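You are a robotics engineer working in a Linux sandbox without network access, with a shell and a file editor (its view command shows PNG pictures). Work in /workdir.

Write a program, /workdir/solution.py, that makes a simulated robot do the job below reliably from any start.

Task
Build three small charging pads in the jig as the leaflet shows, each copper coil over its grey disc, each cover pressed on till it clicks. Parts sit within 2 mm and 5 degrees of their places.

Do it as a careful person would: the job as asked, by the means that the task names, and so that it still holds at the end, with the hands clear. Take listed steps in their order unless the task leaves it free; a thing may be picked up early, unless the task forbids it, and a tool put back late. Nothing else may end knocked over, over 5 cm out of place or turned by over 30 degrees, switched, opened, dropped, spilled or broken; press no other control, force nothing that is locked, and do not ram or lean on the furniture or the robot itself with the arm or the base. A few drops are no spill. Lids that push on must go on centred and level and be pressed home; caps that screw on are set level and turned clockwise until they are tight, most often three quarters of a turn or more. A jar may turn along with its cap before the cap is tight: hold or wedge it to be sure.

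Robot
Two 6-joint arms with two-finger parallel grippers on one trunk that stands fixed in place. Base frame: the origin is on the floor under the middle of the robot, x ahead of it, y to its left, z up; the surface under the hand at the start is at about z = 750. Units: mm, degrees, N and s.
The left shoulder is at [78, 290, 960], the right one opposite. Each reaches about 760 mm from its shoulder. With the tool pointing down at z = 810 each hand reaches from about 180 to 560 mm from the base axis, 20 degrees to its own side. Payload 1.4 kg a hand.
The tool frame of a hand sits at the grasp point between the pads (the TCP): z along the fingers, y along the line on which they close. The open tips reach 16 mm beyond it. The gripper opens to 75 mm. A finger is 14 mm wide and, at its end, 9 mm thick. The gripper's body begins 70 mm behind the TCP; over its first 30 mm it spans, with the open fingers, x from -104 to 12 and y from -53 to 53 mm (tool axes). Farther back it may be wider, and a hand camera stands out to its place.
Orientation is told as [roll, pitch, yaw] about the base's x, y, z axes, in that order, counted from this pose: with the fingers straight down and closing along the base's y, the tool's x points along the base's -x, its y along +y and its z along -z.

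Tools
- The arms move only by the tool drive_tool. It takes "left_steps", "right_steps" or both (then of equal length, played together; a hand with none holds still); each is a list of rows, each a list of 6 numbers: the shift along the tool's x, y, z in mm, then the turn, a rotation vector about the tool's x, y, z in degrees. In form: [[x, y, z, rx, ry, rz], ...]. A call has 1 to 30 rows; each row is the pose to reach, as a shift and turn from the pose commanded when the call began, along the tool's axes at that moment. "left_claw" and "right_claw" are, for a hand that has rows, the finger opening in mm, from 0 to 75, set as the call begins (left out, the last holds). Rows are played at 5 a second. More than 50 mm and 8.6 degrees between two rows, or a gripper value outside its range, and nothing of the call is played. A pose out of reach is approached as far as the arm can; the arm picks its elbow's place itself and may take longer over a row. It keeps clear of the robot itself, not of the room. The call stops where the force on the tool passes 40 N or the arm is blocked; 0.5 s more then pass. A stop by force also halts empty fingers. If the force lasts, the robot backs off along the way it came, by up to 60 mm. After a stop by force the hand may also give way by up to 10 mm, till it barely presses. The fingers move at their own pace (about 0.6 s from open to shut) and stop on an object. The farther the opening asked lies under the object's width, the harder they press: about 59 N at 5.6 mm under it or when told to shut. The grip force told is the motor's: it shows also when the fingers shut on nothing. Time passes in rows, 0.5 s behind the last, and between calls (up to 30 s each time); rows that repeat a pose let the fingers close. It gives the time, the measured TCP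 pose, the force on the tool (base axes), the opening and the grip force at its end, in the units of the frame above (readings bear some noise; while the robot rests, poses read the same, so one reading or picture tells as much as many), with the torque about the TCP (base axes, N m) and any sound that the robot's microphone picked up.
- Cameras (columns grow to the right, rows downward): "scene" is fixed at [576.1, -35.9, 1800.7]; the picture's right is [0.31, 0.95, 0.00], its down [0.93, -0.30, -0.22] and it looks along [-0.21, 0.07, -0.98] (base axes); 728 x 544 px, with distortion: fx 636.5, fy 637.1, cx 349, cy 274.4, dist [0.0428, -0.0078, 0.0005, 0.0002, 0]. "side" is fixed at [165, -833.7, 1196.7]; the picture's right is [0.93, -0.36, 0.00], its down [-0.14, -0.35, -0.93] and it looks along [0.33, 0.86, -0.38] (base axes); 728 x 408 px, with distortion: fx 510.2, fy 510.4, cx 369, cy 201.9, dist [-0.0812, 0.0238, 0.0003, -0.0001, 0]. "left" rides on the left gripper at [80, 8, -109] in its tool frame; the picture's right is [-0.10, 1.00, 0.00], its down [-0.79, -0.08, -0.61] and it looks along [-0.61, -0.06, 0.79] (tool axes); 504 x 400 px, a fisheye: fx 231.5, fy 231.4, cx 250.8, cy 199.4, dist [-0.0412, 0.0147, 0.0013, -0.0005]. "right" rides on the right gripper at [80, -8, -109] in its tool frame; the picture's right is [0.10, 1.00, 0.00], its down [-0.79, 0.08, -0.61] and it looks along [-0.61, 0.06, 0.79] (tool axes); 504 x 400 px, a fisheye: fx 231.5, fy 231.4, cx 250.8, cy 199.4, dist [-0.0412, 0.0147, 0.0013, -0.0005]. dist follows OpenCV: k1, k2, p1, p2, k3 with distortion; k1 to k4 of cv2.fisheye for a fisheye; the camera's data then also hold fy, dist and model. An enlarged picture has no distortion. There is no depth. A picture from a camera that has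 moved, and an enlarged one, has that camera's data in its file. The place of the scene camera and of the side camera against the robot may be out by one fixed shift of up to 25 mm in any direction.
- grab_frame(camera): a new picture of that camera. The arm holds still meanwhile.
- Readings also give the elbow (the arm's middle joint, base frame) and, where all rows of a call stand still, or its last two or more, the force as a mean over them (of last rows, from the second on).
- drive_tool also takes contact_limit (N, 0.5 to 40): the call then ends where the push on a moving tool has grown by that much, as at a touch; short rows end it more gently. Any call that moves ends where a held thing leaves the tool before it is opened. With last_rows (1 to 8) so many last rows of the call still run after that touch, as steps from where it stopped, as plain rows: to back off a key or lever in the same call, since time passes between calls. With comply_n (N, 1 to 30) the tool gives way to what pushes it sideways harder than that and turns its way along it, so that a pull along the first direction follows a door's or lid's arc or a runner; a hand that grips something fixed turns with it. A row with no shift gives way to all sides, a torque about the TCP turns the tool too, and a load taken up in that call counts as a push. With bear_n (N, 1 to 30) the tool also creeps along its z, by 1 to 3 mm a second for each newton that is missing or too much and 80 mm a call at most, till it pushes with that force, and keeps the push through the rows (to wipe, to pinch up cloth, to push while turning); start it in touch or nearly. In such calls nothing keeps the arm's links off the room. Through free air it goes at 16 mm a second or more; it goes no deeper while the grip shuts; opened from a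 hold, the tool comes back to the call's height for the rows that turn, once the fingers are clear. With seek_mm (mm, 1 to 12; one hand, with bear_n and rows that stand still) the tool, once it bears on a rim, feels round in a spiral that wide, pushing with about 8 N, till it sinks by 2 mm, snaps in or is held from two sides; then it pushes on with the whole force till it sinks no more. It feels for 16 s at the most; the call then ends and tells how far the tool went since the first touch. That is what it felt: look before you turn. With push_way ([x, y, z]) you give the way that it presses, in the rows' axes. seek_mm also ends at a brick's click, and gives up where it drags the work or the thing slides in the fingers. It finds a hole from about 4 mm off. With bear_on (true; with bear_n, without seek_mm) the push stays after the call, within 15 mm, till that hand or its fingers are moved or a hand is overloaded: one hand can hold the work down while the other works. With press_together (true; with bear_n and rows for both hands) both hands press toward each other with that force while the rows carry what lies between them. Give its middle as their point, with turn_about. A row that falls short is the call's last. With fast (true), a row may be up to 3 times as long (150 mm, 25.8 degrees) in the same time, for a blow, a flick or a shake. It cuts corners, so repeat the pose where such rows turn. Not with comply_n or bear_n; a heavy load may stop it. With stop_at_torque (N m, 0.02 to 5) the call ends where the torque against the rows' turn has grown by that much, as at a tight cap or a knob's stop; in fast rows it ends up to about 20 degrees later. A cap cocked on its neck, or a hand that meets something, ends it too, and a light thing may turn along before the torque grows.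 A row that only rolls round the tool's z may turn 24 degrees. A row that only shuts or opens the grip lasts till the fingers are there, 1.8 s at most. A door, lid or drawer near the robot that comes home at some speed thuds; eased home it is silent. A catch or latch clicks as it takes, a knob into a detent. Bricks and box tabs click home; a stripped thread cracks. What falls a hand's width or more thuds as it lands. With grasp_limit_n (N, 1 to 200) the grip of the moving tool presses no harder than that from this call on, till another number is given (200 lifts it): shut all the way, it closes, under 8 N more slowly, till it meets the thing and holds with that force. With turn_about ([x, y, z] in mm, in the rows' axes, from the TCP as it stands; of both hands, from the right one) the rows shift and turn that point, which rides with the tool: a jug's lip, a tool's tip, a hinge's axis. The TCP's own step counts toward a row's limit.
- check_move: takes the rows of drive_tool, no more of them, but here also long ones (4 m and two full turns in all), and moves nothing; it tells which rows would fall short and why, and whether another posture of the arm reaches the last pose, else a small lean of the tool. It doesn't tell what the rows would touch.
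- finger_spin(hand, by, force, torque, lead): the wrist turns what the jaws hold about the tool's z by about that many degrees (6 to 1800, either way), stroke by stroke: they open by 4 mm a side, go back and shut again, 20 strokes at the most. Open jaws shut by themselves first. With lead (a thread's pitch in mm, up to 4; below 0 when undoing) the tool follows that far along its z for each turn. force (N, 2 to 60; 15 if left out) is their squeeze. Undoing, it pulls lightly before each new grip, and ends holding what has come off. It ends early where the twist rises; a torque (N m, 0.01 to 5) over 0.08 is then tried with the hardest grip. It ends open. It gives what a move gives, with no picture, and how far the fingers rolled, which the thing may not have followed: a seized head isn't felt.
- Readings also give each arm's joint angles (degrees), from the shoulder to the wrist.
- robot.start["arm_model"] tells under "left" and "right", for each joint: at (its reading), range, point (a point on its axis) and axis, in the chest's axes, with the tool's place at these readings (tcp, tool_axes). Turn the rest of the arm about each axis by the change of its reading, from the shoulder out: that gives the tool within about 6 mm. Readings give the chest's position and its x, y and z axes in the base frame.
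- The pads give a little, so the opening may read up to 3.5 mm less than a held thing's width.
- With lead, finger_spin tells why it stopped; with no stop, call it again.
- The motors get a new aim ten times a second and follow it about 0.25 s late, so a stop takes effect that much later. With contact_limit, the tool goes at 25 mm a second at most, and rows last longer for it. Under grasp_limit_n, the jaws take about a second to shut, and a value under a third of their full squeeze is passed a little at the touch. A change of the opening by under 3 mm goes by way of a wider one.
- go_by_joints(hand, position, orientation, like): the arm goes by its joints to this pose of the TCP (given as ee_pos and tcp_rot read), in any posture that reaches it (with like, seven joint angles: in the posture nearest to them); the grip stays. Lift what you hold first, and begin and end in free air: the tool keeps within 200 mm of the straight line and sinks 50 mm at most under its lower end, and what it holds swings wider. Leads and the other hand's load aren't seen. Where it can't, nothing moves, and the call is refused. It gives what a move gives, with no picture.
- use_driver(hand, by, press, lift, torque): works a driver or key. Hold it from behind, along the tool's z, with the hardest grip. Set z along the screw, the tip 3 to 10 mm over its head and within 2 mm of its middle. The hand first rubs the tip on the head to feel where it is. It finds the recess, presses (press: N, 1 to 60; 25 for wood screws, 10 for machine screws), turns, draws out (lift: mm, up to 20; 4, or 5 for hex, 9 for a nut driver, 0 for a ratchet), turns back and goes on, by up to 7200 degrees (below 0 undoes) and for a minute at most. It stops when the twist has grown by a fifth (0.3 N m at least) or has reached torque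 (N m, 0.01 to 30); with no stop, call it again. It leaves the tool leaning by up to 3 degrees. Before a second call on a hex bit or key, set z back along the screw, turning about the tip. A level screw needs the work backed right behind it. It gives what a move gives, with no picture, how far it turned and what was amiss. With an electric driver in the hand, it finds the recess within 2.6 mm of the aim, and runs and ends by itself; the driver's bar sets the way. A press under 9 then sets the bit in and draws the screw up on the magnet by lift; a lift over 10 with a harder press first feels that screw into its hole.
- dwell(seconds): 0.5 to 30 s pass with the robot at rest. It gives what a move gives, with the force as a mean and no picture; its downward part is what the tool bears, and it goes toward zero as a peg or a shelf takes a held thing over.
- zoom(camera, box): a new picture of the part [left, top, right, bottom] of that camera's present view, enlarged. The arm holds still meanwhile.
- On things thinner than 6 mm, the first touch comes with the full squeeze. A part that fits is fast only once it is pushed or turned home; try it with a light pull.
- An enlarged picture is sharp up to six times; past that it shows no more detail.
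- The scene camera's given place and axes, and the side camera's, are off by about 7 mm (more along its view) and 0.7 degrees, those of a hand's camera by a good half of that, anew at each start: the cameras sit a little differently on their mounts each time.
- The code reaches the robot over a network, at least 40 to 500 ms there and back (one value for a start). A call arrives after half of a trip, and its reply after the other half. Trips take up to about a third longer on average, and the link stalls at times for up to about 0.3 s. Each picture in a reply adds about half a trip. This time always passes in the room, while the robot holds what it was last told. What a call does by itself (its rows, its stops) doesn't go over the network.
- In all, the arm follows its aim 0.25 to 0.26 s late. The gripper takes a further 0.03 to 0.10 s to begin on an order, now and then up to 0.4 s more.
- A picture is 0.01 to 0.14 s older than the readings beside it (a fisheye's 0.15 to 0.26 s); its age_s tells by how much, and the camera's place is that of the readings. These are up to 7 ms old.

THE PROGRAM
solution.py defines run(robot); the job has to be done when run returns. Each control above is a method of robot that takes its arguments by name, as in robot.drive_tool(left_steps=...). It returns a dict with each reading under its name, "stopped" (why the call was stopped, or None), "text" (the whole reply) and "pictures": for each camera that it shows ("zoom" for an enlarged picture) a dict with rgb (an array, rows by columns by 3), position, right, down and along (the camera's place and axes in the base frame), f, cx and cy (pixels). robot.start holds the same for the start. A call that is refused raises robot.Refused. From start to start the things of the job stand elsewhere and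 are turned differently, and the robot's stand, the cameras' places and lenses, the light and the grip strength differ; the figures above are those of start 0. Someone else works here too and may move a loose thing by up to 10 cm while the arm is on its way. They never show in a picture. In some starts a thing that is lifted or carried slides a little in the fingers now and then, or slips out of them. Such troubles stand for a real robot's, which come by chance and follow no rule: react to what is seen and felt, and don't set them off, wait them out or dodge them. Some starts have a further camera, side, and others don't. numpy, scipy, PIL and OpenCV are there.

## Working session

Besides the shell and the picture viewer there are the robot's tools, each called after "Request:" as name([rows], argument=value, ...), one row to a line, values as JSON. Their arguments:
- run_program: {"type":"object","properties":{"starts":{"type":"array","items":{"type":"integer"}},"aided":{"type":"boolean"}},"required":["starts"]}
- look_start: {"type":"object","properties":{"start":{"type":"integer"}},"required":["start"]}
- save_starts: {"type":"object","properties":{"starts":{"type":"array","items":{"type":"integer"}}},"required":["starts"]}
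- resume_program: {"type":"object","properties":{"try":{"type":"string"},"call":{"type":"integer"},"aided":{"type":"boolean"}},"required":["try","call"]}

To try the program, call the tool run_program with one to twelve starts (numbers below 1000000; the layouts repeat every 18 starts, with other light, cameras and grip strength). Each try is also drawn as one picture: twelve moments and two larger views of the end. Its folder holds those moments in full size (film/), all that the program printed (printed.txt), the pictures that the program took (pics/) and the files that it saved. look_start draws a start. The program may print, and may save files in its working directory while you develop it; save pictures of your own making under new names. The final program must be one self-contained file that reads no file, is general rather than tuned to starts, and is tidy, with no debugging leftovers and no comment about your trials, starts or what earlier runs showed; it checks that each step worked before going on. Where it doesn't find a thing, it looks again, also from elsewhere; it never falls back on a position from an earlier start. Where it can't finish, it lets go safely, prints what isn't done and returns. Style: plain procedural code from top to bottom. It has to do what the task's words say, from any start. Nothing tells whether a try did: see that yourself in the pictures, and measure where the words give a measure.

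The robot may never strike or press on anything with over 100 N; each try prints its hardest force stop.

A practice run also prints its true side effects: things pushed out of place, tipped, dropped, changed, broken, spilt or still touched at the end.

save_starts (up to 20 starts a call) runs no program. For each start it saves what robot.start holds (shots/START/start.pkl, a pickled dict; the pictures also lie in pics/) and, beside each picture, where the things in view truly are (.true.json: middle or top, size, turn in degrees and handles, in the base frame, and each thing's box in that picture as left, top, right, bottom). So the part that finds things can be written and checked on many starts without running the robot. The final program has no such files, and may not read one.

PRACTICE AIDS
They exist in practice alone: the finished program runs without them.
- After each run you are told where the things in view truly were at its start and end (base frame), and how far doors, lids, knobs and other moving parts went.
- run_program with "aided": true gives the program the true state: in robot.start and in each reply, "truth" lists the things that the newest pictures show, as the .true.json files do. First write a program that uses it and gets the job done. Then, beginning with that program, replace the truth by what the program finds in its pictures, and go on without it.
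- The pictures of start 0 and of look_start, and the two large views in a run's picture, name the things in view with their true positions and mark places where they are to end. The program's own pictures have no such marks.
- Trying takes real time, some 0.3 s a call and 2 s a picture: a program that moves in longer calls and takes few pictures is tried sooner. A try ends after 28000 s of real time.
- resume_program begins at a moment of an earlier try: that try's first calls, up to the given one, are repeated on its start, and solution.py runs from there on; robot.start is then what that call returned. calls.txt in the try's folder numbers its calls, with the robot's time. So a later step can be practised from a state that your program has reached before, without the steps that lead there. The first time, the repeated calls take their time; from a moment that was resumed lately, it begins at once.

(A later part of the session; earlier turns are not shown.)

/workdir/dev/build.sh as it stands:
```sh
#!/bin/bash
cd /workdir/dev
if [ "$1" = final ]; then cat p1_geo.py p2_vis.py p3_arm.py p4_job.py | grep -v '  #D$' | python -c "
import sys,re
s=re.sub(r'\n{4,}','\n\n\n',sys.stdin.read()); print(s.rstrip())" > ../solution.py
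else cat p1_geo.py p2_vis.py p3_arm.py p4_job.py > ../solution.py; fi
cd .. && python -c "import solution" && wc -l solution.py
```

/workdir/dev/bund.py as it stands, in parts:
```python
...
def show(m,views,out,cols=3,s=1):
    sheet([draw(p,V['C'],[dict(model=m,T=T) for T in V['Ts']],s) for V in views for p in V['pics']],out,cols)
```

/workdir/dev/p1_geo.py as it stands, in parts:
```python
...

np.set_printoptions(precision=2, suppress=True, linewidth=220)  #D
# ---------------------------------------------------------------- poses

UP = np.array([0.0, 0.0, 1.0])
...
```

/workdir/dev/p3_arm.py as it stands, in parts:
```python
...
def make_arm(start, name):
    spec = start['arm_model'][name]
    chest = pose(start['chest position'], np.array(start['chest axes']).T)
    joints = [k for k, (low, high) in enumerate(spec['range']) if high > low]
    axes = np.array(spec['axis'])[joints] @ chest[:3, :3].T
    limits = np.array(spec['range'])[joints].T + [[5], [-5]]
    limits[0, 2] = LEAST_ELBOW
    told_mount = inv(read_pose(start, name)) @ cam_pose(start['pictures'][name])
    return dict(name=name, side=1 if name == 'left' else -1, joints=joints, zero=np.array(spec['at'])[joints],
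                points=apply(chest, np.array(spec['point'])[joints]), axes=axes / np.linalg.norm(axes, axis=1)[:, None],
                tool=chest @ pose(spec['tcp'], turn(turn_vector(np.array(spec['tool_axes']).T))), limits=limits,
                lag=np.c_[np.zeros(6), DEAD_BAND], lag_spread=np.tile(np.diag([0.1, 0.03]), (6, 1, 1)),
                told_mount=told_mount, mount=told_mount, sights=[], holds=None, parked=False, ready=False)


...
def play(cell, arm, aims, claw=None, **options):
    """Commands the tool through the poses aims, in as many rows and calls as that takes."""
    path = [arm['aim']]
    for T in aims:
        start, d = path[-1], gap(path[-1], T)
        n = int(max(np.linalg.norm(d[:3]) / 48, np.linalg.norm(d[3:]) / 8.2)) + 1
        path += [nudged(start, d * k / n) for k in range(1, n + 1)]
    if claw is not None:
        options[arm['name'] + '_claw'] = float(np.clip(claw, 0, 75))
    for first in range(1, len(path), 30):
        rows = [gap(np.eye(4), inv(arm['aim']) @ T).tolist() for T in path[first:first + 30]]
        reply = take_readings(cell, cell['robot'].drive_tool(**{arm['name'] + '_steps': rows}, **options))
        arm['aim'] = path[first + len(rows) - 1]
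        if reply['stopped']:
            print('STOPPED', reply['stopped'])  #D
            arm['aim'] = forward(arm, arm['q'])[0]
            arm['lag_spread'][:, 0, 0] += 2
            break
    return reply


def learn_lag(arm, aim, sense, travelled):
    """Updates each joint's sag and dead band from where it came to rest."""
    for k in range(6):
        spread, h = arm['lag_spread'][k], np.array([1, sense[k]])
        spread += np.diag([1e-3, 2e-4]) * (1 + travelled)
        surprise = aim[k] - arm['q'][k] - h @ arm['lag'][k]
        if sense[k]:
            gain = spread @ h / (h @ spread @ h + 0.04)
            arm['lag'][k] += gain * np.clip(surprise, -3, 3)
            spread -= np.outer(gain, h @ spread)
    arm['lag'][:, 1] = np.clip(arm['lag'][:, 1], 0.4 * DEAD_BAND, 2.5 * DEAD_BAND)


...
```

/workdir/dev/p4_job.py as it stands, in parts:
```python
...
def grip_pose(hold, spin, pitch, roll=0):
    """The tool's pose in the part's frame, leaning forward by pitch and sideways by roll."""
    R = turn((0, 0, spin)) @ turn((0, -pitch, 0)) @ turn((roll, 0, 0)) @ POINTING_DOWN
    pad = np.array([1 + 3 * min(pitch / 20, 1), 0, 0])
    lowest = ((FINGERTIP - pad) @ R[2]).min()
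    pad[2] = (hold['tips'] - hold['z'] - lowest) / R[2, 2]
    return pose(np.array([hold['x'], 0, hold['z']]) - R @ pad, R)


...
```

```bash
cd /workdir && cat > dev/show.py <<'E'
import sys,pickle,glob,cv2,numpy as np
from PIL import Image
# show.py run cols scale n... ; suffix r = raw (no overlay), c = centre crop
run=glob.glob(f'/workdir/runs/{sys.argv[1]}*')[0]; cols=int(sys.argv[2]); s=float(sys.argv[3]); ims=[]
for a in sys.argv[4:]:
    L=pickle.load(open(f"{run}/look{int(a.rstrip('rc')):03d}.pkl",'rb')); z=s*(2 if 'c' in a else 1)
    im=cv2.resize(cv2.imdecode(L['jpg'],1),None,fx=z,fy=z,interpolation=cv2.INTER_CUBIC if z>1 else cv2.INTER_AREA)
    if 'r' not in a:
        for U,held in L['marks']:
            for u in (U+0.5)*z-0.5: cv2.circle(im,(int(round(u[0]*16)),int(round(u[1]*16))),10,(255,255,0) if held else (255,0,0),-1,cv2.LINE_AA,4)
    if 'c' in a: h=im.shape[0]; im=im[int(h*.30):int(h*.30)+h//2,h//4:h//4+h//2].copy()
    cv2.putText(im,a+' '+L['text'],(4,16),0,0.5,(255,255,0),1,cv2.LINE_AA); ims.append(im)
w=max(i.shape[1] for i in ims);h=max(i.shape[0] for i in ims)
W=np.zeros((h*((len(ims)+cols-1)//cols),w*cols,3),np.uint8)
for k,i in enumerate(ims): W[h*(k//cols):h*(k//cols)+i.shape[0],w*(k%cols):w*(k%cols)+i.shape[1]]=i
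Image.fromarray(W).save('/workdir/a.png')
E
head -22 runs/011_start4/printed.txt | cut -c1-230; python dev/show.py 011 3 0.9 0 1 2 5 6 7
```

```text
survey peg board 0.56 [433.8  -10.24 766.  ] 0.4 [ 588.     12.6  1726.65] [0.7  0.43 0.41 0.41 0.56 0.6  0.62 0.54 0.55 0.5 ]
survey jig 0.68 [275.08 -21.28 766.  ] -0.3 [ 588.     12.6  1722.01] [0.68]
survey rack 0.48 [369.12 295.04 766.  ] -3.3 [ 588.     12.6  1726.55] [0.68 0.48 0.45 0.4 ]
survey rack 0.69 [ 332.83 -318.93  766.  ] -0.4 [ 588.     12.6  1720.09] [0.61 0.74 0.75 0.68]
   move 21.0s dq [ 62.58  22.56 -14.49  -8.89  -0.8   60.27] miss [-0.9   1.71 -0.4   0.5   0.4   0.1 ] lag [-0.02 -0.1   0.03  0.01  0.42  0.05] [0.27 1.17 0.69 0.65 0.54 0.56]
mount right [-1.79 -1.13  0.91 -0.13  0.25 -0.28] [0.71 0.71 0.71 0.71 0.71 0.71 0.71]
  look 2 r 0.70 [0.7  0.7  0.7  0.31] off [-28.62 -13.03  -1.    -0.35  -0.11   2.86] ji:0.69/563 ra:0.85/54 co:0.78/109 cpu 1.1
   move 29.7s dq [-0.  0. -0.  0.  0.  0.] miss [ 0.12 -0.76  0.14 -0.08 -0.01  0.06] lag [-0.02 -0.1   0.03  0.01  0.42  0.05] [0.27 1.17 0.69 0.65 0.54 0.56]
   move 34.2s dq [-59.7  -20.24  10.96   9.07   0.32 -56.86] miss [-1.51 -1.51  1.34 -0.8   0.5   0.04] lag [-0.09 -0.04  0.1  -0.14 -0.1  -0.  ] [0.31 1.15 0.72 0.57 0.26 0.59]
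   move 39.0s dq [ 67.83  27.97 -23.02  -5.61  -0.64  67.33] miss [-1.26 -0.99 -1.1  -0.4   0.5   0.3 ] lag [ 0.04 -0.06 -0.13  0.09  0.41 -0.16] [0.28 1.18 0.73 0.63 0.54 0.51]
mount left [ 4.61  0.93 -3.83 -0.22  0.04  0.02] [0.72 0.72 0.72 0.72 0.72 0.72 0.72]
  look 5 l 0.68 [0.68 0.68 0.68 0.24] off [-28.33  -7.06  -1.23  -1.04   2.16   0.97] ji:0.68/579 ra:0.90/27 cpu 1.0
== shell [269.28 300.73 766.  ] nest 0 left pitch 0 [2.09 2.09 2.09 3.09 3.09 3.09 4.09 4.09 4.09]
   move 51.3s dq [-48.62 -26.35  57.26 -31.97   2.69  36.91] miss [ 0.51  1.02  0.94  0.45 -0.13 -0.44] lag [-0.01  0.05 -0.06  0.03  0.19  0.05] [0.31 1.12 0.77 0.64 0.42 0.55]
  look 6 l 0.59 [0.59 0.59 0.59 0.59] off [-8.05 -2.05  4.98 -0.92 -0.6  -0.4 ] pe:0.87/29 ra:0.82/113 sh:0.53/228 sh:0.54/239 sh:0.54/79 cpu 0.8
   move 55.0s dq [  0.6   10.31   1.47 -11.22   0.45   1.44] miss [-6.31 -0.83  0.61 -0.32  1.06 -0.15] lag [ 0.06  0.2  -0.21 -0.43  0.23  0.19] [0.36 1.22 0.71 0.74 0.44 0.58]
  look 7 l 0.37 [0.37 0.37 0.37 0.37 0.37] off [ 0.81  1.96  0.45 -0.29 -0.19  0.19] ra:0.68/115 sh:0.06/276 sh:0.55/288 cpu 1.0
  servo [1.55 4.36 1.2  0.86 0.56 0.03]
   move 58.2s dq [ 0.86  0.1   0.13 -1.22  0.29  0.83] miss [-5.23  0.8   0.95 -0.49  0.89  0.14] lag [ 0.24  0.27 -0.26 -0.74  0.31  0.34] [0.46 1.27 0.69 0.8  0.47 0.62]
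  look 8 l 0.37 [0.37 0.37 0.37] off [ 0.11  0.33  0.2  -0.07  0.01 -0.08] ra:0.68/115 sh:0.06/275 sh:0.55/287 cpu 0.6
  servo [1.56 4.17 1.26 0.91 0.49 0.15]
   move 61.1s dq [ 0.8   0.1   0.18 -1.29  0.22  0.65] miss [-4.93  1.02  1.05 -0.43  1.01  0.07] lag [ 0.37  0.31 -0.26 -1.05  0.36  0.48] [0.54 1.29 0.69 0.87 0.49 0.64]
```

View /workdir/a.png

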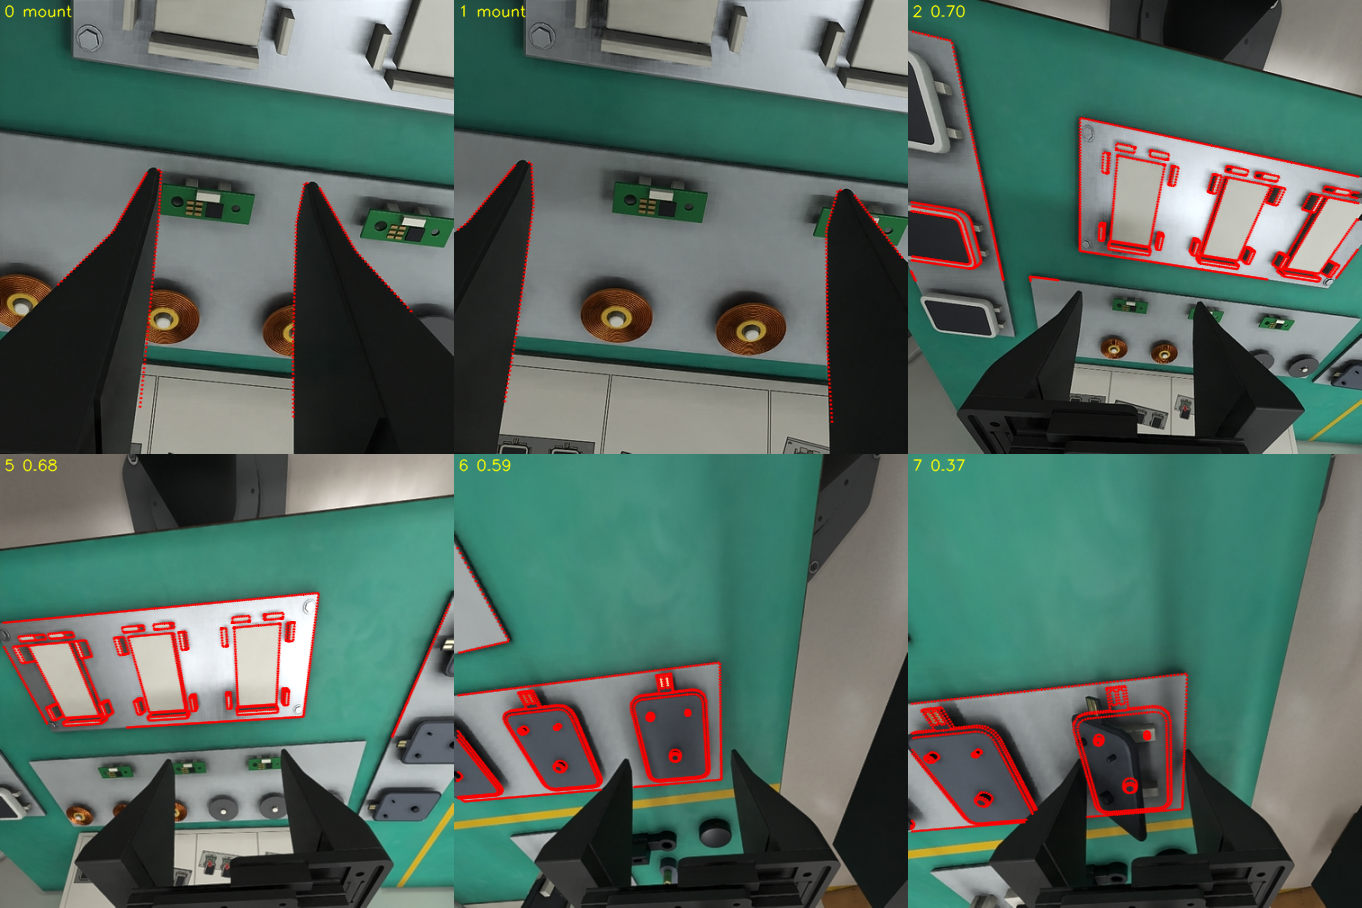

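```bash
cd /workdir/dev && python - <<'E'
import re
def sub(f,a,b):
    s=open(f).read(); assert a in s,(f,a); open(f,'w').write(s.replace(a,b))
sub('p4_job.py',"pad[2] = (hold['tips'] - hold['z'] - lowest) / R[2, 2]","pad[2] = (hold['z'] + lowest - hold['tips']) / R[2, 2]")
sub('p3_arm.py',"np.clip(surprise, -3, 3)","np.clip(surprise, -0.7, 0.7)")
sub('p3_arm.py',"spread += np.diag([1e-3, 2e-4]) * (1 + travelled)","spread += np.diag([3e-4, 1e-4]) * (2 + travelled)")
sub('p3_arm.py',"            arm['lag_spread'][:, 0, 0] += 2\n","")
sub('p3_arm.py',"np.diag([0.1, 0.03])","np.diag([0.02, 0.015])")
E
cat > ed.py <<'E'
def sub(f,a,b):
    f='/workdir/dev/'+f; s=open(f).read(); assert s.count(a)>=1,(f,a); open(f,'w').write(s.replace(a,b))
def between(f,a,b,new):
    f='/workdir/dev/'+f; s=open(f).read(); i=s.index(a); j=s.index(b,i+1) if b else len(s); open(f,'w').write(s[:i]+new+s[j:])
E
python - <<'E'
from ed import *
# keep the tool's reply short: the log goes to a file
sub('p1_geo.py',"np.set_printoptions(precision=2, suppress=True, linewidth=220)  #D","np.set_printoptions(precision=2, suppress=True, linewidth=220)  #D\nsay = print  #D\ndef print(*a): say(*a, file=open('log.txt', 'a'))  #D")
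E
./build.sh
```

```text
1029 solution.py
```

Request:
run_program(starts=[4], aided=true)

```text
start 4: the program ran to its end; ended at 513 s after 276 calls; force stops 0; side effects: none; picture: runs/012_start4/film.png
truly, at the start (base frame, mm): bottom shell middle [299.0, 305.0, 771.0], turned -3.0 degrees; ferrite disc middle [493.0, 192.0, 767.0], turned -89.0 degrees; copper coil middle [495.0, -36.0, 767.0], turned -89.0 degrees; circuit board middle [417.0, 101.0, 768.0], turned -89.0 degrees; bottom shell middle [399.0, 300.0, 771.0], turned -3.0 degrees; ferrite disc middle [494.0, 116.0, 767.0], turned -89.0 degrees; copper coil middle [496.0, -112.0, 767.0], turned -89.0 degrees; circuit board middle [418.0, 1.0, 768.0], turned -89.0 degrees; bottom shell middle [499.0, 295.0, 771.0], turned -3.0 degrees; ferrite disc middle [494.0, 40.0, 767.0], turned -89.0 degrees; copper coil middle [497.0, -188.0, 767.0], turned -89.0 degrees; circuit board middle [419.0, -99.0, 768.0], turned -89.0 degrees; top cover middle [264.0, -307.0, 771.0], turned -1.0 degrees; top cover middle [364.0, -308.0, 771.0], turned -1.0 degrees; top cover middle [464.0, -309.0, 771.0], turned -1.0 degrees; shell board middle [399.0, 307.0, 758.0], turned -93.0 degrees
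truly, at the end (base frame, mm): bottom shell middle [300.0, 90.0, 773.0], turned -90.0 degrees; ferrite disc middle [317.0, 90.0, 773.0], turned -74.0 degrees; copper coil middle [495.0, -36.0, 767.0], turned -89.0 degrees; circuit board middle [417.0, 101.0, 768.0], turned -89.0 degrees; bottom shell middle [300.0, -9.0, 773.0], turned -90.0 degrees; ferrite disc middle [316.0, -9.0, 773.0], turned -64.0 degrees; copper coil middle [496.0, -112.0, 767.0], turned -89.0 degrees; circuit board middle [418.0, 1.0, 768.0], turned -89.0 degrees; bottom shell middle [300.0, -110.0, 773.0], turned -90.0 degrees; ferrite disc middle [317.0, -110.0, 773.0], turned -56.0 degrees; copper coil middle [497.0, -188.0, 767.0], turned -89.0 degrees; circuit board middle [419.0, -99.0, 768.0], turned -89.0 degrees; top cover middle [264.0, -307.0, 771.0], turned -1.0 degrees; top cover middle [364.0, -308.0, 771.0], turned -1.0 degrees; top cover middle [464.0, -309.0, 771.0], turned -1.0 degrees; peg board middle [465.0, 2.0, 761.0], turned -89.0 degrees
```

```bash
cd /workdir && grep -v "move " runs/012_start4/log.txt | sed -n '9,75p' | cut -c1-170; grep -E "==|closed|grip|down|placed" runs/012_start4/log.txt | cut -c1-170
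```

```text
== shell [269.28 300.73 766.  ] nest 0 left pitch 0 [2.09 2.09 2.09 3.09 3.09 3.09 4.09 4.09 4.09]
  look 6 l 0.58 [0.58 0.58 0.57 0.58] off [-8.51 -2.37  5.58 -0.88 -0.53 -0.36] pe:0.88/42 ra:0.82/109 sh:0.53/203 sh:0.51/222 sh:0.50/119 cpu 1.5
  look 7 l 0.57 [0.57 0.57] off [ 0.92  1.83  0.15 -0.17 -0.22  0.28] pe:0.86/16 ra:0.76/117 sh:0.52/252 sh:0.54/275 sh:0.54/37 cpu 0.6
  servo [2.33 0.87 2.03 0.38 0.34 0.53]
  servo [ 2.33  0.87 13.97  0.38  0.34  0.53]
  look 8 l 0.55  off [-0.03 -0.42 -0.26 -0.09 -0.02 -0.06] ra:0.67/110 sh:0.53/267 sh:0.55/279 sh:0.58/22 cpu 0.2
  servo [0.12 0.23 0.64 0.14 0.08 0.18]
  closed 55.0
  look 9 l 0.53  off [-0.14  0.04 -0.27 -0.03 -0.05 -0.01] ra:0.65/108 sh:0.47/254 sh:0.55/293 sh:0.60/20 cpu 0.2
  look 10 l 0.61 [0.61 0.61] off [ 0.08 -1.01 -0.32  0.03 -0.03 -0.17] pe:0.86/25 ra:0.83/97 sh:0.55/260 sh:0.52/60 he:0.49/255 cpu 0.7
  grip vs plan [-0.28 -0.2  -2.15 -0.56 -0.07  0.26] after lift [ 0.06  0.04 -0.12 -0.52  0.1  -0.06] width 55.0
  look 11 l 0.63 [0.63 0.63] off [ 2.32  2.15 -0.73  0.39 -0.43  0.28] pe:0.85/40 bo:0.49/85 bo:0.43/92 ji:0.66/485 ra:0.90/32 he:0.51/255 cpu 0.9
  look 12 l 0.53 [0.53 0.53] off [ 0.03  0.59 -0.09  0.13 -0.03  0.  ] pe:0.64/67 di:0.11/26 di:0.02/22 di:0.18/16 bo:0.53/91 bo:0.06/17 bo:0.45/98 ji:0.60/443 ra:0.88/27
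  servo [1.36 2.15 5.47 0.47 0.03 0.2 ]
  look 13 l 0.49  off [-0.42 -0.48 -0.06  0.    0.05 -0.21] pe:0.57/75 di:0.16/32 di:0.04/26 di:0.07/19 bo:0.31/93 bo:0.09/22 bo:0.45/100 ji:0.61/450 ra:0.88/25 he:0.44/2
  servo [0.41 0.23 0.37 0.18 0.32 0.19]
  look 14 l 0.47  off [ 0.   -0.19  0.11 -0.06  0.1  -0.01] pe:0.53/83 di:0.16/39 di:0.17/29 di:0.13/24 co:0.11/18 bo:0.19/95 bo:0.15/32 bo:0.47/102 ji:0.60/487 ra:0.88/2
  down [ 0.64 -0.34  0.41 -0.09 -0.05 -0.13] lowest 0.00 [ 1.  -0.6  4.3]
  look 15 l 0.57 [0.57 0.57] off [-0.41 -0.4  -1.12 -0.04  0.07 -0.02] pe:0.74/57 bo:0.52/89 bo:0.42/95 ji:0.65/483 ra:0.89/28 sh:0.48/219 cpu 1.1
  placed [ 0.56 -0.31  0.09 -0.01  0.38 -0.14] match 0.48
== shell [369.53 294.98 766.  ] nest 1 left pitch 0 [3.1 3.1 4.1 4.1]
  look 16 l 0.60 [0.6 0.6] off [-0.2  -1.59  1.61  0.17 -0.38 -0.04] pe:0.81/92 di:0.49/102 ra:0.80/149 sh:0.55/208 sh:0.51/228 cpu 0.7
  look 17 l 0.60 [0.6 0.6] off [-0.14  0.53  0.53  0.01  0.13  0.1 ] pe:0.84/65 di:0.37/71 ra:0.81/156 sh:0.55/246 sh:0.54/258 cpu 0.7
  servo [0.54 1.85 1.14 0.18 0.01 0.07]
  servo [ 0.54  1.85 17.14  0.18  0.01  0.07]
  look 18 l 0.57  off [ 0.31  0.87 -0.13 -0.05  0.03  0.17] pe:0.84/63 di:0.29/49 ra:0.74/147 sh:0.52/267 sh:0.54/275 cpu 0.2
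  servo [0.67 3.03 0.06 0.01 0.05 0.21]
  look 19 l 0.58  off [-0.15 -0.92 -0.65 -0.17  0.13 -0.  ] pe:0.84/62 di:0.30/43 ra:0.74/146 sh:0.53/268 sh:0.55/275 cpu 0.2
  servo [0.74 2.06 0.71 0.03 0.02 0.25]
  look 20 l 0.58  off [-0.11  0.27 -0.29 -0.02  0.06 -0.05] pe:0.85/62 di:0.34/43 ra:0.74/147 sh:0.53/267 sh:0.55/274 cpu 0.2
  servo [0.55 1.35 0.53 0.   0.08 0.26]
  look 21 l 0.58  off [-0.03  0.47  0.01  0.04  0.01  0.03] pe:0.84/62 di:0.34/43 ra:0.73/147 sh:0.53/267 sh:0.54/275 cpu 0.3
  servo [0.83 1.8  0.08 0.14 0.13 0.19]
  look 22 l 0.58  off [ 0.43 -0.75 -0.1   0.16 -0.02 -0.18] pe:0.84/62 di:0.34/42 ra:0.73/148 sh:0.53/267 sh:0.55/277 cpu 0.3
  servo [0.59 0.79 0.36 0.01 0.05 0.06]
  closed 55.3
  look 23 l 0.56  off [ 0.1  -0.05 -0.09  0.02 -0.   -0.02] pe:0.85/62 di:0.31/41 ra:0.74/144 sh:0.45/261 sh:0.56/291 cpu 0.2
  look 24 l 0.62 [0.62 0.62] off [-0.56 -0.34  0.01  0.1  -0.14 -0.02] pe:0.82/75 di:0.39/84 ra:0.82/143 sh:0.54/262 he:0.47/258 cpu 0.9
  grip vs plan [ 0.18 -0.2  -0.52  1.51 -0.22  0.04] after lift [ 0.07  0.01 -0.14  0.93  0.04 -0.  ] width 55.3
  look 25 l 0.58 [0.58 0.58] off [ 0.79  1.17 -0.82 -0.15 -0.11  0.29] pe:0.83/53 bo:0.32/62 bo:0.51/85 ji:0.65/589 sh:0.48/243 he:0.50/258 cpu 1.7
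  look 26 l 0.51 [0.51 0.51] off [-0.25  0.65  0.17  0.15  0.04 -0.14] pe:0.72/83 di:0.16/23 bo:0.20/92 bo:0.49/90 ji:0.59/590 sh:0.49/258 he:0.47/258 cpu 1.3
  servo [1.29 0.13 7.21 0.03 0.3  0.02]
  look 27 l 0.48  off [ 0.44  0.3   0.23  0.13 -0.14 -0.03] pe:0.62/98 di:0.11/26 di:0.02/21 co:0.17/21 co:0.00/22 bo:0.18/104 bo:0.44/92 bo:0.06/24 ji:0.59/599 sh:0.50/2
  servo [1.07 0.12 0.52 0.12 0.3  0.05]
  look 28 l 0.47  off [ 0.26 -0.44 -0.56 -0.07 -0.13  0.04] pe:0.61/99 di:0.11/26 di:0.02/21 co:0.14/22 co:0.01/22 bo:0.18/104 bo:0.41/92 bo:0.08/25 ji:0.58/598 sh:0.49/2
  servo [0.9  0.14 0.42 0.03 0.22 0.02]
  look 29 l 0.47  off [-0.14  0.1   0.07  0.07 -0.01 -0.  ] pe:0.61/99 di:0.11/27 di:0.03/21 co:0.13/22 co:0.01/22 bo:0.19/104 bo:0.40/92 bo:0.10/25 ji:0.58/597 sh:0.49/2
  servo [0.8  0.27 0.27 0.03 0.22 0.01]
  look 30 l 0.47  off [ 0.18 -0.18 -0.45 -0.06  0.02 -0.04] pe:0.61/100 di:0.11/26 di:0.03/24 co:0.09/19 co:0.02/22 bo:0.18/103 bo:0.34/92 bo:0.15/26 ji:0.60/586 sh:0.49/
  servo [0.17 0.61 0.43 0.12 0.09 0.03]
  look 31 l 0.46  off [-0.77  0.16  0.53  0.04  0.14 -0.06] pe:0.56/105 di:0.10/29 di:0.06/25 co:0.13/27 co:0.14/27 bo:0.19/105 bo:0.32/93 bo:0.05/34 ji:0.59/607 sh:0.49/
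  down [ 0.08  0.52  3.42 -0.04 -0.14  0.02] lowest 0.00 [-1.   2.3  4. ]
  servo [0.05 0.53 4.28 0.04 0.14 0.02]
  look 32 l 0.46  off [-0.2  -0.41 -1.35  0.04 -0.01 -0.04] pe:0.57/104 di:0.10/28 di:0.04/25 co:0.14/26 co:0.13/26 bo:0.19/104 bo:0.29/93 bo:0.04/33 ji:0.59/606 sh:0.49/
  servo [0.02 0.64 2.98 0.23 0.34 0.02]
  look 33 l 0.47  off [ 0.56 -0.15  0.57 -0.14  0.11  0.11] pe:0.58/103 di:0.10/27 di:0.02/26 co:0.15/21 co:0.10/24 bo:0.20/104 bo:0.33/92 bo:0.05/29 ji:0.59/605 sh:0.49/
  servo [0.   0.47 1.85 0.16 0.33 0.06]
  look 34 l 0.46  off [-0.84  0.97 -0.28  0.18  0.17  0.02] pe:0.59/104 di:0.11/26 di:0.02/25 co:0.16/23 co:0.12/24 bo:0.18/104 bo:0.32/92 bo:0.03/33 ji:0.59/600 sh:0.49/
  servo [0.45 1.02 2.11 0.32 0.34 0.21]
  look 35 l 0.47  off [ 0.17  0.06 -0.08  0.01 -0.05  0.07] pe:0.60/99 di:0.10/27 di:0.03/24 co:0.08/20 co:0.01/22 bo:0.19/104 bo:0.35/92 bo:0.15/25 ji:0.59/599 sh:0.49/2
  servo [0.13 0.27 1.07 0.08 0.02 0.09]
  look 36 l 0.46  off [ 0.49 -0.26  1.08 -0.08 -0.08 -0.  ] pe:0.56/105 di:0.10/28 di:0.05/25 co:0.15/24 co:0.12/26 bo:0.20/105 bo:0.30/93 bo:0.03/30 ji:0.59/606 sh:0.49/
  down [ 0.28 -0.72  3.36 -0.32 -0.31  0.06] lowest 0.00 [0.2 1.3 3.1]
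  servo [0.22 0.66 4.33 0.32 0.31 0.06]
  look 37 l 0.46  off [-0.73 -1.01 -1.53 -0.04 -0.05 -0.11] pe:0.58/102 di:0.10/27 di:0.02/25 co:0.15/24 co:0.13/25 bo:0.20/104 bo:0.30/93 bo:0.04/32 ji:0.59/600 sh:0.49/
  servo [0.61 0.31 2.81 0.16 0.15 0.05]
  look 38 l 0.47  off [-0.18 -0.29  0.28  0.01 -0.01 -0.1 ] pe:0.60/101 di:0.10/27 di:0.03/25 co:0.15/19 co:0.06/22 bo:0.18/103 bo:0.30/92 bo:0.07/28 ji:0.59/595 sh:0.49/
== shell [269.28 300.73 766.  ] nest 0 left pitch 0 [2.09 2.09 2.09 3.09 3.09 3.09 4.09 4.09 4.09]
  closed 55.0
  grip vs plan [-0.28 -0.2  -2.15 -0.56 -0.07  0.26] after lift [ 0.06  0.04 -0.12 -0.52  0.1  -0.06] width 55.0
  down [ 0.64 -0.34  0.41 -0.09 -0.05 -0.13] lowest 0.00 [ 1.  -0.6  4.3]
  placed [ 0.56 -0.31  0.09 -0.01  0.38 -0.14] match 0.48
== shell [369.53 294.98 766.  ] nest 1 left pitch 0 [3.1 3.1 4.1 4.1]
  closed 55.3
  grip vs plan [ 0.18 -0.2  -0.52  1.51 -0.22  0.04] after lift [ 0.07  0.01 -0.14  0.93  0.04 -0.  ] width 55.3
  down [ 0.08  0.52  3.42 -0.04 -0.14  0.02] lowest 0.00 [-1.   2.3  4. ]
  down [ 0.28 -0.72  3.36 -0.32 -0.31  0.06] lowest 0.00 [0.2 1.3 3.1]
  down [-1.5   1.29  4.58 -0.11  0.03  0.04] lowest 0.00 [-0.7 -0.6  4.1]
  down [ 1.17 -0.03  2.99  0.08 -0.18  0.28] lowest 0.00 [0.1 1.1 3. ]
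  placed [ 0.87 -0.1   0.07 -0.25  0.51  0.11] match 0.47
== shell [469.34 289.36 766.  ] nest 2 left pitch 0 [4.1]
  closed 55.5
  grip vs plan [ 0.15 -0.13 -1.01  0.79 -0.02 -0.18] after lift [-0.08 -0.02 -0.02  0.13 -0.36  0.06] width 55.5
  down [ 0.37  0.16  0.84  0.04 -0.19  0.18] lowest 0.00 [-1.5  2.2  2.6]
  placed [0.56 0.11 0.36 0.3  0.2  0.2 ] match 0.46
== disc [461.96 180.23 766.  ] nest 0 left pitch 10 [14.19 14.19 14.19 14.48 14.48 14.48 14.86 14.86 14.86]
  closed 44.2
  grip vs plan [-0.23 -0.17  0.01  0.06 -0.05 -0.02] after lift [-0.28  0.09  0.03  0.13  0.65 -0.02] width 44.2
  down [ 0.94 -0.22  5.31 -0.25 -0.12  0.08] lowest 1.64 [-2.4  3.7  5.2]
  down [ 0.13  0.09  4.91 -0.48  1.14  0.  ] lowest 1.64 [-0.6  0.2  5.6]
  down [ 0.81 -0.73  5.12 -0.49  1.41 -0.04] lowest 1.64 [-0.3  0.7  6.1]
  down [-0.45 -0.35  3.81  0.29 -0.23 -0.08] lowest 1.64 [ 0.  -0.5  5.1]
  placed [-0.27 -0.01  0.14  0.1   0.09 -0.12] match 0.37
== disc [461.96 104.   766.  ] nest 1 left pitch 10 [14.47 14.47 14.86 14.86]
  closed 44.0
  grip vs plan [-0.71 -0.02 -0.36 -0.07 -0.32  0.17] after lift [-0.28 -0.04 -0.   -0.28  0.8   0.05] width 44.0
  down [-0.41  0.    3.16 -0.17  0.2   0.01] lowest 2.31 [ 0.4 -0.7  3.7]
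  placed [-0.54  0.09 -0.22  0.07 -0.02  0.04] match 0.31
== disc [463.2   27.84 766.  ] nest 2 left pitch 10 [14.86]
  closed 43.6
  grip vs plan [ 0.24 -0.21  1.71 -0.02 -0.25  0.06] after lift [-0.04  0.11  0.17 -0.44  0.65  0.07] width 43.6
  down [ 0.91 -1.36  6.44 -0.44  0.34 -0.07] lowest 0.00 [-0.5  1.4  4.4]
  down [ 0.6  -2.05  6.18 -0.16  0.33 -0.17] lowest 0.00 [-0.3 -0.4  5.1]
  down [ 0.39 -0.35  5.35 -0.51  0.22  0.08] lowest 0.00 [-1.6  2.6  3.8]
  down [-0.17  0.2   4.92 -0.28 -0.48  0.04] lowest 0.00 [-1.8  2.4  4.2]
  placed [ 0.14  0.31  0.03  0.07  0.28 -0.03] match 0.33
```

```bash
cd /workdir; cat build.sh; wc -l dev/p*.py; cat dev/p1_geo.py
```

```text
  227 dev/p1_geo.py
  284 dev/p2_vis.py
  337 dev/p3_arm.py
  181 dev/p4_job.py
   10 dev/plot.py
 1039 total
"""Builds three charging pads in the jig: shells, ferrite discs, coils, circuit boards, then covers.

The scene camera gives a map of the table. The hand cameras match edge models of the things against their
pictures, which tells where the hand truly is and how a part sits in it. Units are mm, degrees and N.
"""
import itertools
import pickle, time  #D

import cv2
import numpy as np

np.set_printoptions(precision=2, suppress=True, linewidth=220)  #D
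say = print  #D
def print(*a): say(*a, file=open('log.txt', 'a'))  #D
# ---------------------------------------------------------------- poses

UP = np.array([0.0, 0.0, 1.0])
POINTING_DOWN = np.diag([-1.0, 1.0, -1.0])


def pose(p=(0, 0, 0), R=None):
    T = np.eye(4)
    T[:3, 3] = p
    if R is not None:
        T[:3, :3] = R
    return T


def turn(v):
    """Rotation matrix of a rotation vector in degrees."""
    return cv2.Rodrigues(np.radians(np.asarray(v, float)))[0]


def turn_vector(R):
    return np.degrees(cv2.Rodrigues(np.ascontiguousarray(R))[0].ravel())


def flat(x, y, z, yaw=0):
    return pose((x, y, z), turn((0, 0, yaw)))


def inv(T):
    return pose(-T[:3, :3].T @ T[:3, 3], T[:3, :3].T)


def apply(T, P):
    return np.asarray(P, float) @ T[:3, :3].T + T[:3, 3]


def gap(A, B):
    """Shift and turn from pose A to pose B, in the axes both are given in."""
    return np.concatenate([B[:3, 3] - A[:3, 3], turn_vector(B[:3, :3] @ A[:3, :3].T)])


def nudged(T, d):
    return pose(T[:3, 3] + d[:3], turn(d[3:]) @ T[:3, :3])


def raised(T, height):
    return pose(T[:3, 3] + height * UP, T[:3, :3])


def yaw_of(T):
    return np.degrees(np.arctan2(T[1, 0], T[0, 0]))


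def tilt_of(T):
    return np.degrees(np.arccos(np.clip(T[2, 2], -1, 1)))


def tool_axes(angles):
    """The tool's axes for the robot's [roll, pitch, yaw]."""
    roll, pitch, yaw = angles
    return turn((0, 0, yaw)) @ turn((0, pitch, 0)) @ turn((roll, 0, 0)) @ POINTING_DOWN


def tool_angles(T):
    R = T[:3, :3] @ POINTING_DOWN
    return np.degrees([np.arctan2(R[2, 1], R[2, 2]), -np.arcsin(R[2, 0]), np.arctan2(R[1, 0], R[0, 0])])


# ---------------------------------------------------------------- edge models

ANY, DARK, LIGHT, REDDER = (0, 0, 0), (-1, -1, -1), (1, 1, 1), (1, 0, 0)


def ring(r, z, x=0.0, y=0.0, n=32):
    a = np.arange(n) * 2 * np.pi / n
    return np.c_[x + r * np.cos(a), y + r * np.sin(a), np.full(n, z)]


def rounded(hx, hy, r, z, n=3):
    out = []
    for k, (sx, sy) in enumerate(((1, 1), (-1, 1), (-1, -1), (1, -1))):
        a = (k + np.arange(n + 1) / n) * np.pi / 2
        out.append(np.c_[sx * (hx - r) + r * np.cos(a), sy * (hy - r) + r * np.sin(a), np.full(n + 1, z)])
    return np.vstack(out)


def square(x0, x1, y0, y1, z):
    y0, y1 = sorted((y0, y1))
    return np.array([[x0, y0, z], [x1, y0, z], [x1, y1, z], [x0, y1, z]], float)


def solid(*rings, weight=1.0, tone=ANY, foot=True):
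    """A convex body through stacked rings of equally many corners.

    tone is the colour it is expected to have over its background; foot tells whether its lowest edge shows.
    """
    V = np.array(rings)
    n = V.shape[1]
    side = np.cross(np.roll(V[1:], -1, 1) - V[:-1], V[1:] - np.roll(V[:-1], -1, 1))
    side /= np.linalg.norm(side, axis=2, keepdims=True)
    up = np.tile(UP, (1, n, 1))
    faces = np.concatenate([-up, side, up])
    around = np.concatenate([V, np.roll(V, -1, 1), faces[:-1], faces[1:]], 2)[0 if foot else 1:]
    upright = np.concatenate([V[:-1], V[1:], side, np.roll(side, 1, 1)], 2)
    planes = np.r_[np.c_[side.reshape(-1, 3), (side * V[:-1]).sum(2).ravel()],
                   [[0, 0, -1, -V[0, 0, 2]], [0, 0, 1, V[-1, 0, 2]]]]
    mid = V.mean((0, 1))
    return dict(edges=np.r_[around.reshape(-1, 12), upright.reshape(-1, 12)], planes=planes, weight=weight,
                tone=tone, ball=np.r_[mid, np.linalg.norm(V - mid, axis=2).max()])


def block(x0, x1, y0, y1, z0, z1, **looks):
    return solid(square(x0, x1, y0, y1, z0), square(x0, x1, y0, y1, z1), **looks)


def post(r, z0, z1, chamfer, x, y, **looks):
    return solid(ring(r, z0, x, y, 16), ring(r, z1 - 1, x, y, 16), ring(r - chamfer, z1, x, y, 16), **looks)


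def mark(loop, tone=ANY):
    """An outline on a top face."""
    out = 0.001 * np.cross(np.roll(loop, -1, 0) - loop, UP)
    return dict(edges=np.c_[loop, np.roll(loop, -1, 0), out + UP, out - UP], weight=1.0, tone=tone)


def contour(points, outward):
    """A dark silhouette line of a finger as the hand's camera sees it."""
    P = np.array(points, float)
    facing, out = np.tile([0.6, 0, -0.8], (len(P) - 1, 1)), 0.001 * np.array(outward)
    return dict(edges=np.c_[P[:-1], P[1:], out + facing, out - facing], weight=1.0, tone=DARK)


def model(pieces, step=1.5):
    """Points along the pieces' edges, with direction, both face normals, weight and tone."""
    E = np.vstack([p['edges'] for p in pieces])
    W = np.concatenate([np.full(len(p['edges']), p['weight']) for p in pieces])
    tone = np.vstack([np.tile(p['tone'], (len(p['edges']), 1)) for p in pieces])
    D = E[:, 3:6] - E[:, :3]
    L = np.linalg.norm(D, axis=1)
    n = np.maximum(1, np.round(L / step).astype(int))
    k = np.repeat(np.arange(len(E)), n)
    t = np.concatenate([(np.arange(i) + 0.5) / i for i in n])
    solids = [p for p in pieces if 'planes' in p]
    return dict(P=E[k, :3] + t[:, None] * D[k], D=(D / L[:, None])[k], N1=E[k, 6:9], N2=E[k, 9:12],
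                W=(W * np.minimum(1, L / step))[k], tone=tone[k],
                planes=[p['planes'] for p in solids], balls=np.array([p['ball'] for p in solids]).reshape(-1, 4))


# ---------------------------------------------------------------- the things
# A part's frame lies in the middle of its underside, with x along a pad's length and the tab at -x.
# A tray's frame lies at the height on which its parts rest.

TABLE, RESTING = 750.0, 766.0
FLOOR, POST_X, PINS_X = 3.8, 10.5, -24.55
NESTS = (100, 0, -100)
FINGERTIP = np.array([[7.0, 0, 16], [-4.9, 0, 15.6]])


def nest(y):
    pieces = [block(-35.7, 35.7, y - 20.8, y + 20.8, -9.7, 0), block(39.5, 43.4, y - 22, y + 22, -9.7, 4.7)]
    for s in (1, -1):
        pieces.append(block(-43.4, -39.5, y + 7 * s, y + 22 * s, -9.7, 4.7))
        pieces += [block(x, x + 14, y + 28.5 * s, y + 32.4 * s, -9.7, 4.7) for x in (-36, 22)]
    return pieces


def peg(y):
    return [post(4, 0, 6, 1, 29.5, y, foot=False),
            solid(ring(11, -11, 29.5, y, 16), ring(11, 0, 29.5, y, 16), weight=0.4)]


def finger_bulk(s):
    rings = [square(x, 7.8, 0, s * t, z) for x, t, z in ((-42, 20, -45), (-24, 7.5, -10), (-5, 2.5, 16))]
    return [solid(rings[0], rings[1], weight=0), solid(rings[1], rings[2], weight=0)]


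def finger_outline(s):
    return [contour([(7, 0, 16), (-4.9, 0, 15.6), (-24, 0, -10), (-31.8, 0, -25)], (0, -s, 0)),
            contour([(7, 0, 16), (7, 1.2 * s, 16)], (0.6, 0, 0.8)),
            contour([(7.8, 3.1 * s, 13), (7.8, 7.5 * s, -12), (7.8, 14.9 * s, -30)], (0, s, 0))]


MODELS = {
    'jig': model([mark(square(-55.4, 55, -154.3, 154.3, -9.7), REDDER)] + sum(map(nest, NESTS), []), 2),
    'peg board': model([mark(square(-65, 65, -225, 225, -11), REDDER)]
                       + sum(map(peg, range(-190, 191, 76)), []), 2),
    'rack': model([mark(square(-140, 140, -52.5, 52.5, -11), REDDER)], 2),
    'shell': model([solid(rounded(39, 28, 9, 0), rounded(39, 28, 9, 2.3), tone=DARK),
                    mark(rounded(36.65, 25.6, 6.8, 2.8), LIGHT), block(-51, -39, -4.9, 4.9, 0, 2.4, tone=DARK),
                    mark(square(-50, -42.5, 0.7, 3.5, 2.5), LIGHT), mark(square(-50, -42.5, -3.5, -0.7, 2.5), LIGHT),
                    post(4.4, FLOOR, 9.75, 1, POST_X, 0, tone=DARK), post(1.4, FLOOR, 9.15, 0.9, PINS_X, 14, tone=DARK),
                    post(2.4, FLOOR, 9.15, 0.9, PINS_X, -14, tone=DARK)]),
    'disc': model([solid(ring(22.5, 0), ring(22.5, 1.9), tone=DARK), mark(ring(5.3, 1.93, n=16))]),
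    'coil': model([solid(ring(19.8, 0), ring(19.8, 1.7), tone=(0, -1, -1)), mark(ring(5.2, 1.73, n=16), DARK),
                   mark(ring(8.6, 1.73, n=24), LIGHT)]),
    'board': model([block(-8.45, 8.45, -22, 22, 0, 1.5, tone=(-1, 0, 0)), mark(ring(2.13, 1.53, 0, 14, 12)),
                    mark(ring(3.1, 1.53, 0, -14, 12)), block(-8.3, -4.15, -5.5, 5.5, 1.53, 4.45, tone=REDDER),
                    block(-2, 6, 0, 8, 1.53, 2.7, tone=DARK)], 1),
    'cover': model([solid(rounded(39, 28, 9, 0), rounded(39, 28, 9, 9), rounded(38.5, 27.5, 8.5, 10)),
                    mark(rounded(34.05, 23, 4.9, 10.05), DARK)]),
}
FINGER_BULKS = {s: model(finger_bulk(s), 50) for s in (1, -1)}
FINGER_OUTLINES = {s: model(finger_outline(s), 1) for s in (1, -1)}

# What each fixture looks like, and the parts it is stocked with.
STOCK = [
    ('peg board', [('disc', flat(29.5, y, 0)) for y in (190, 114, 38)]
     + [('coil', flat(29.5, y, 0)) for y in (-190, -114, -38)] + [('board', flat(-47.4, y, 0)) for y in NESTS]),
    ('jig', []),
    ('rack', [('shell', flat(x, 0, 0, 90)) for x in (-100, 0, 100)]),
    ('rack', [('cover', flat(x, 0, 0, 90)) for x in (-100, 0, 100)]),
]

cat: build.sh: No such file or directory
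```

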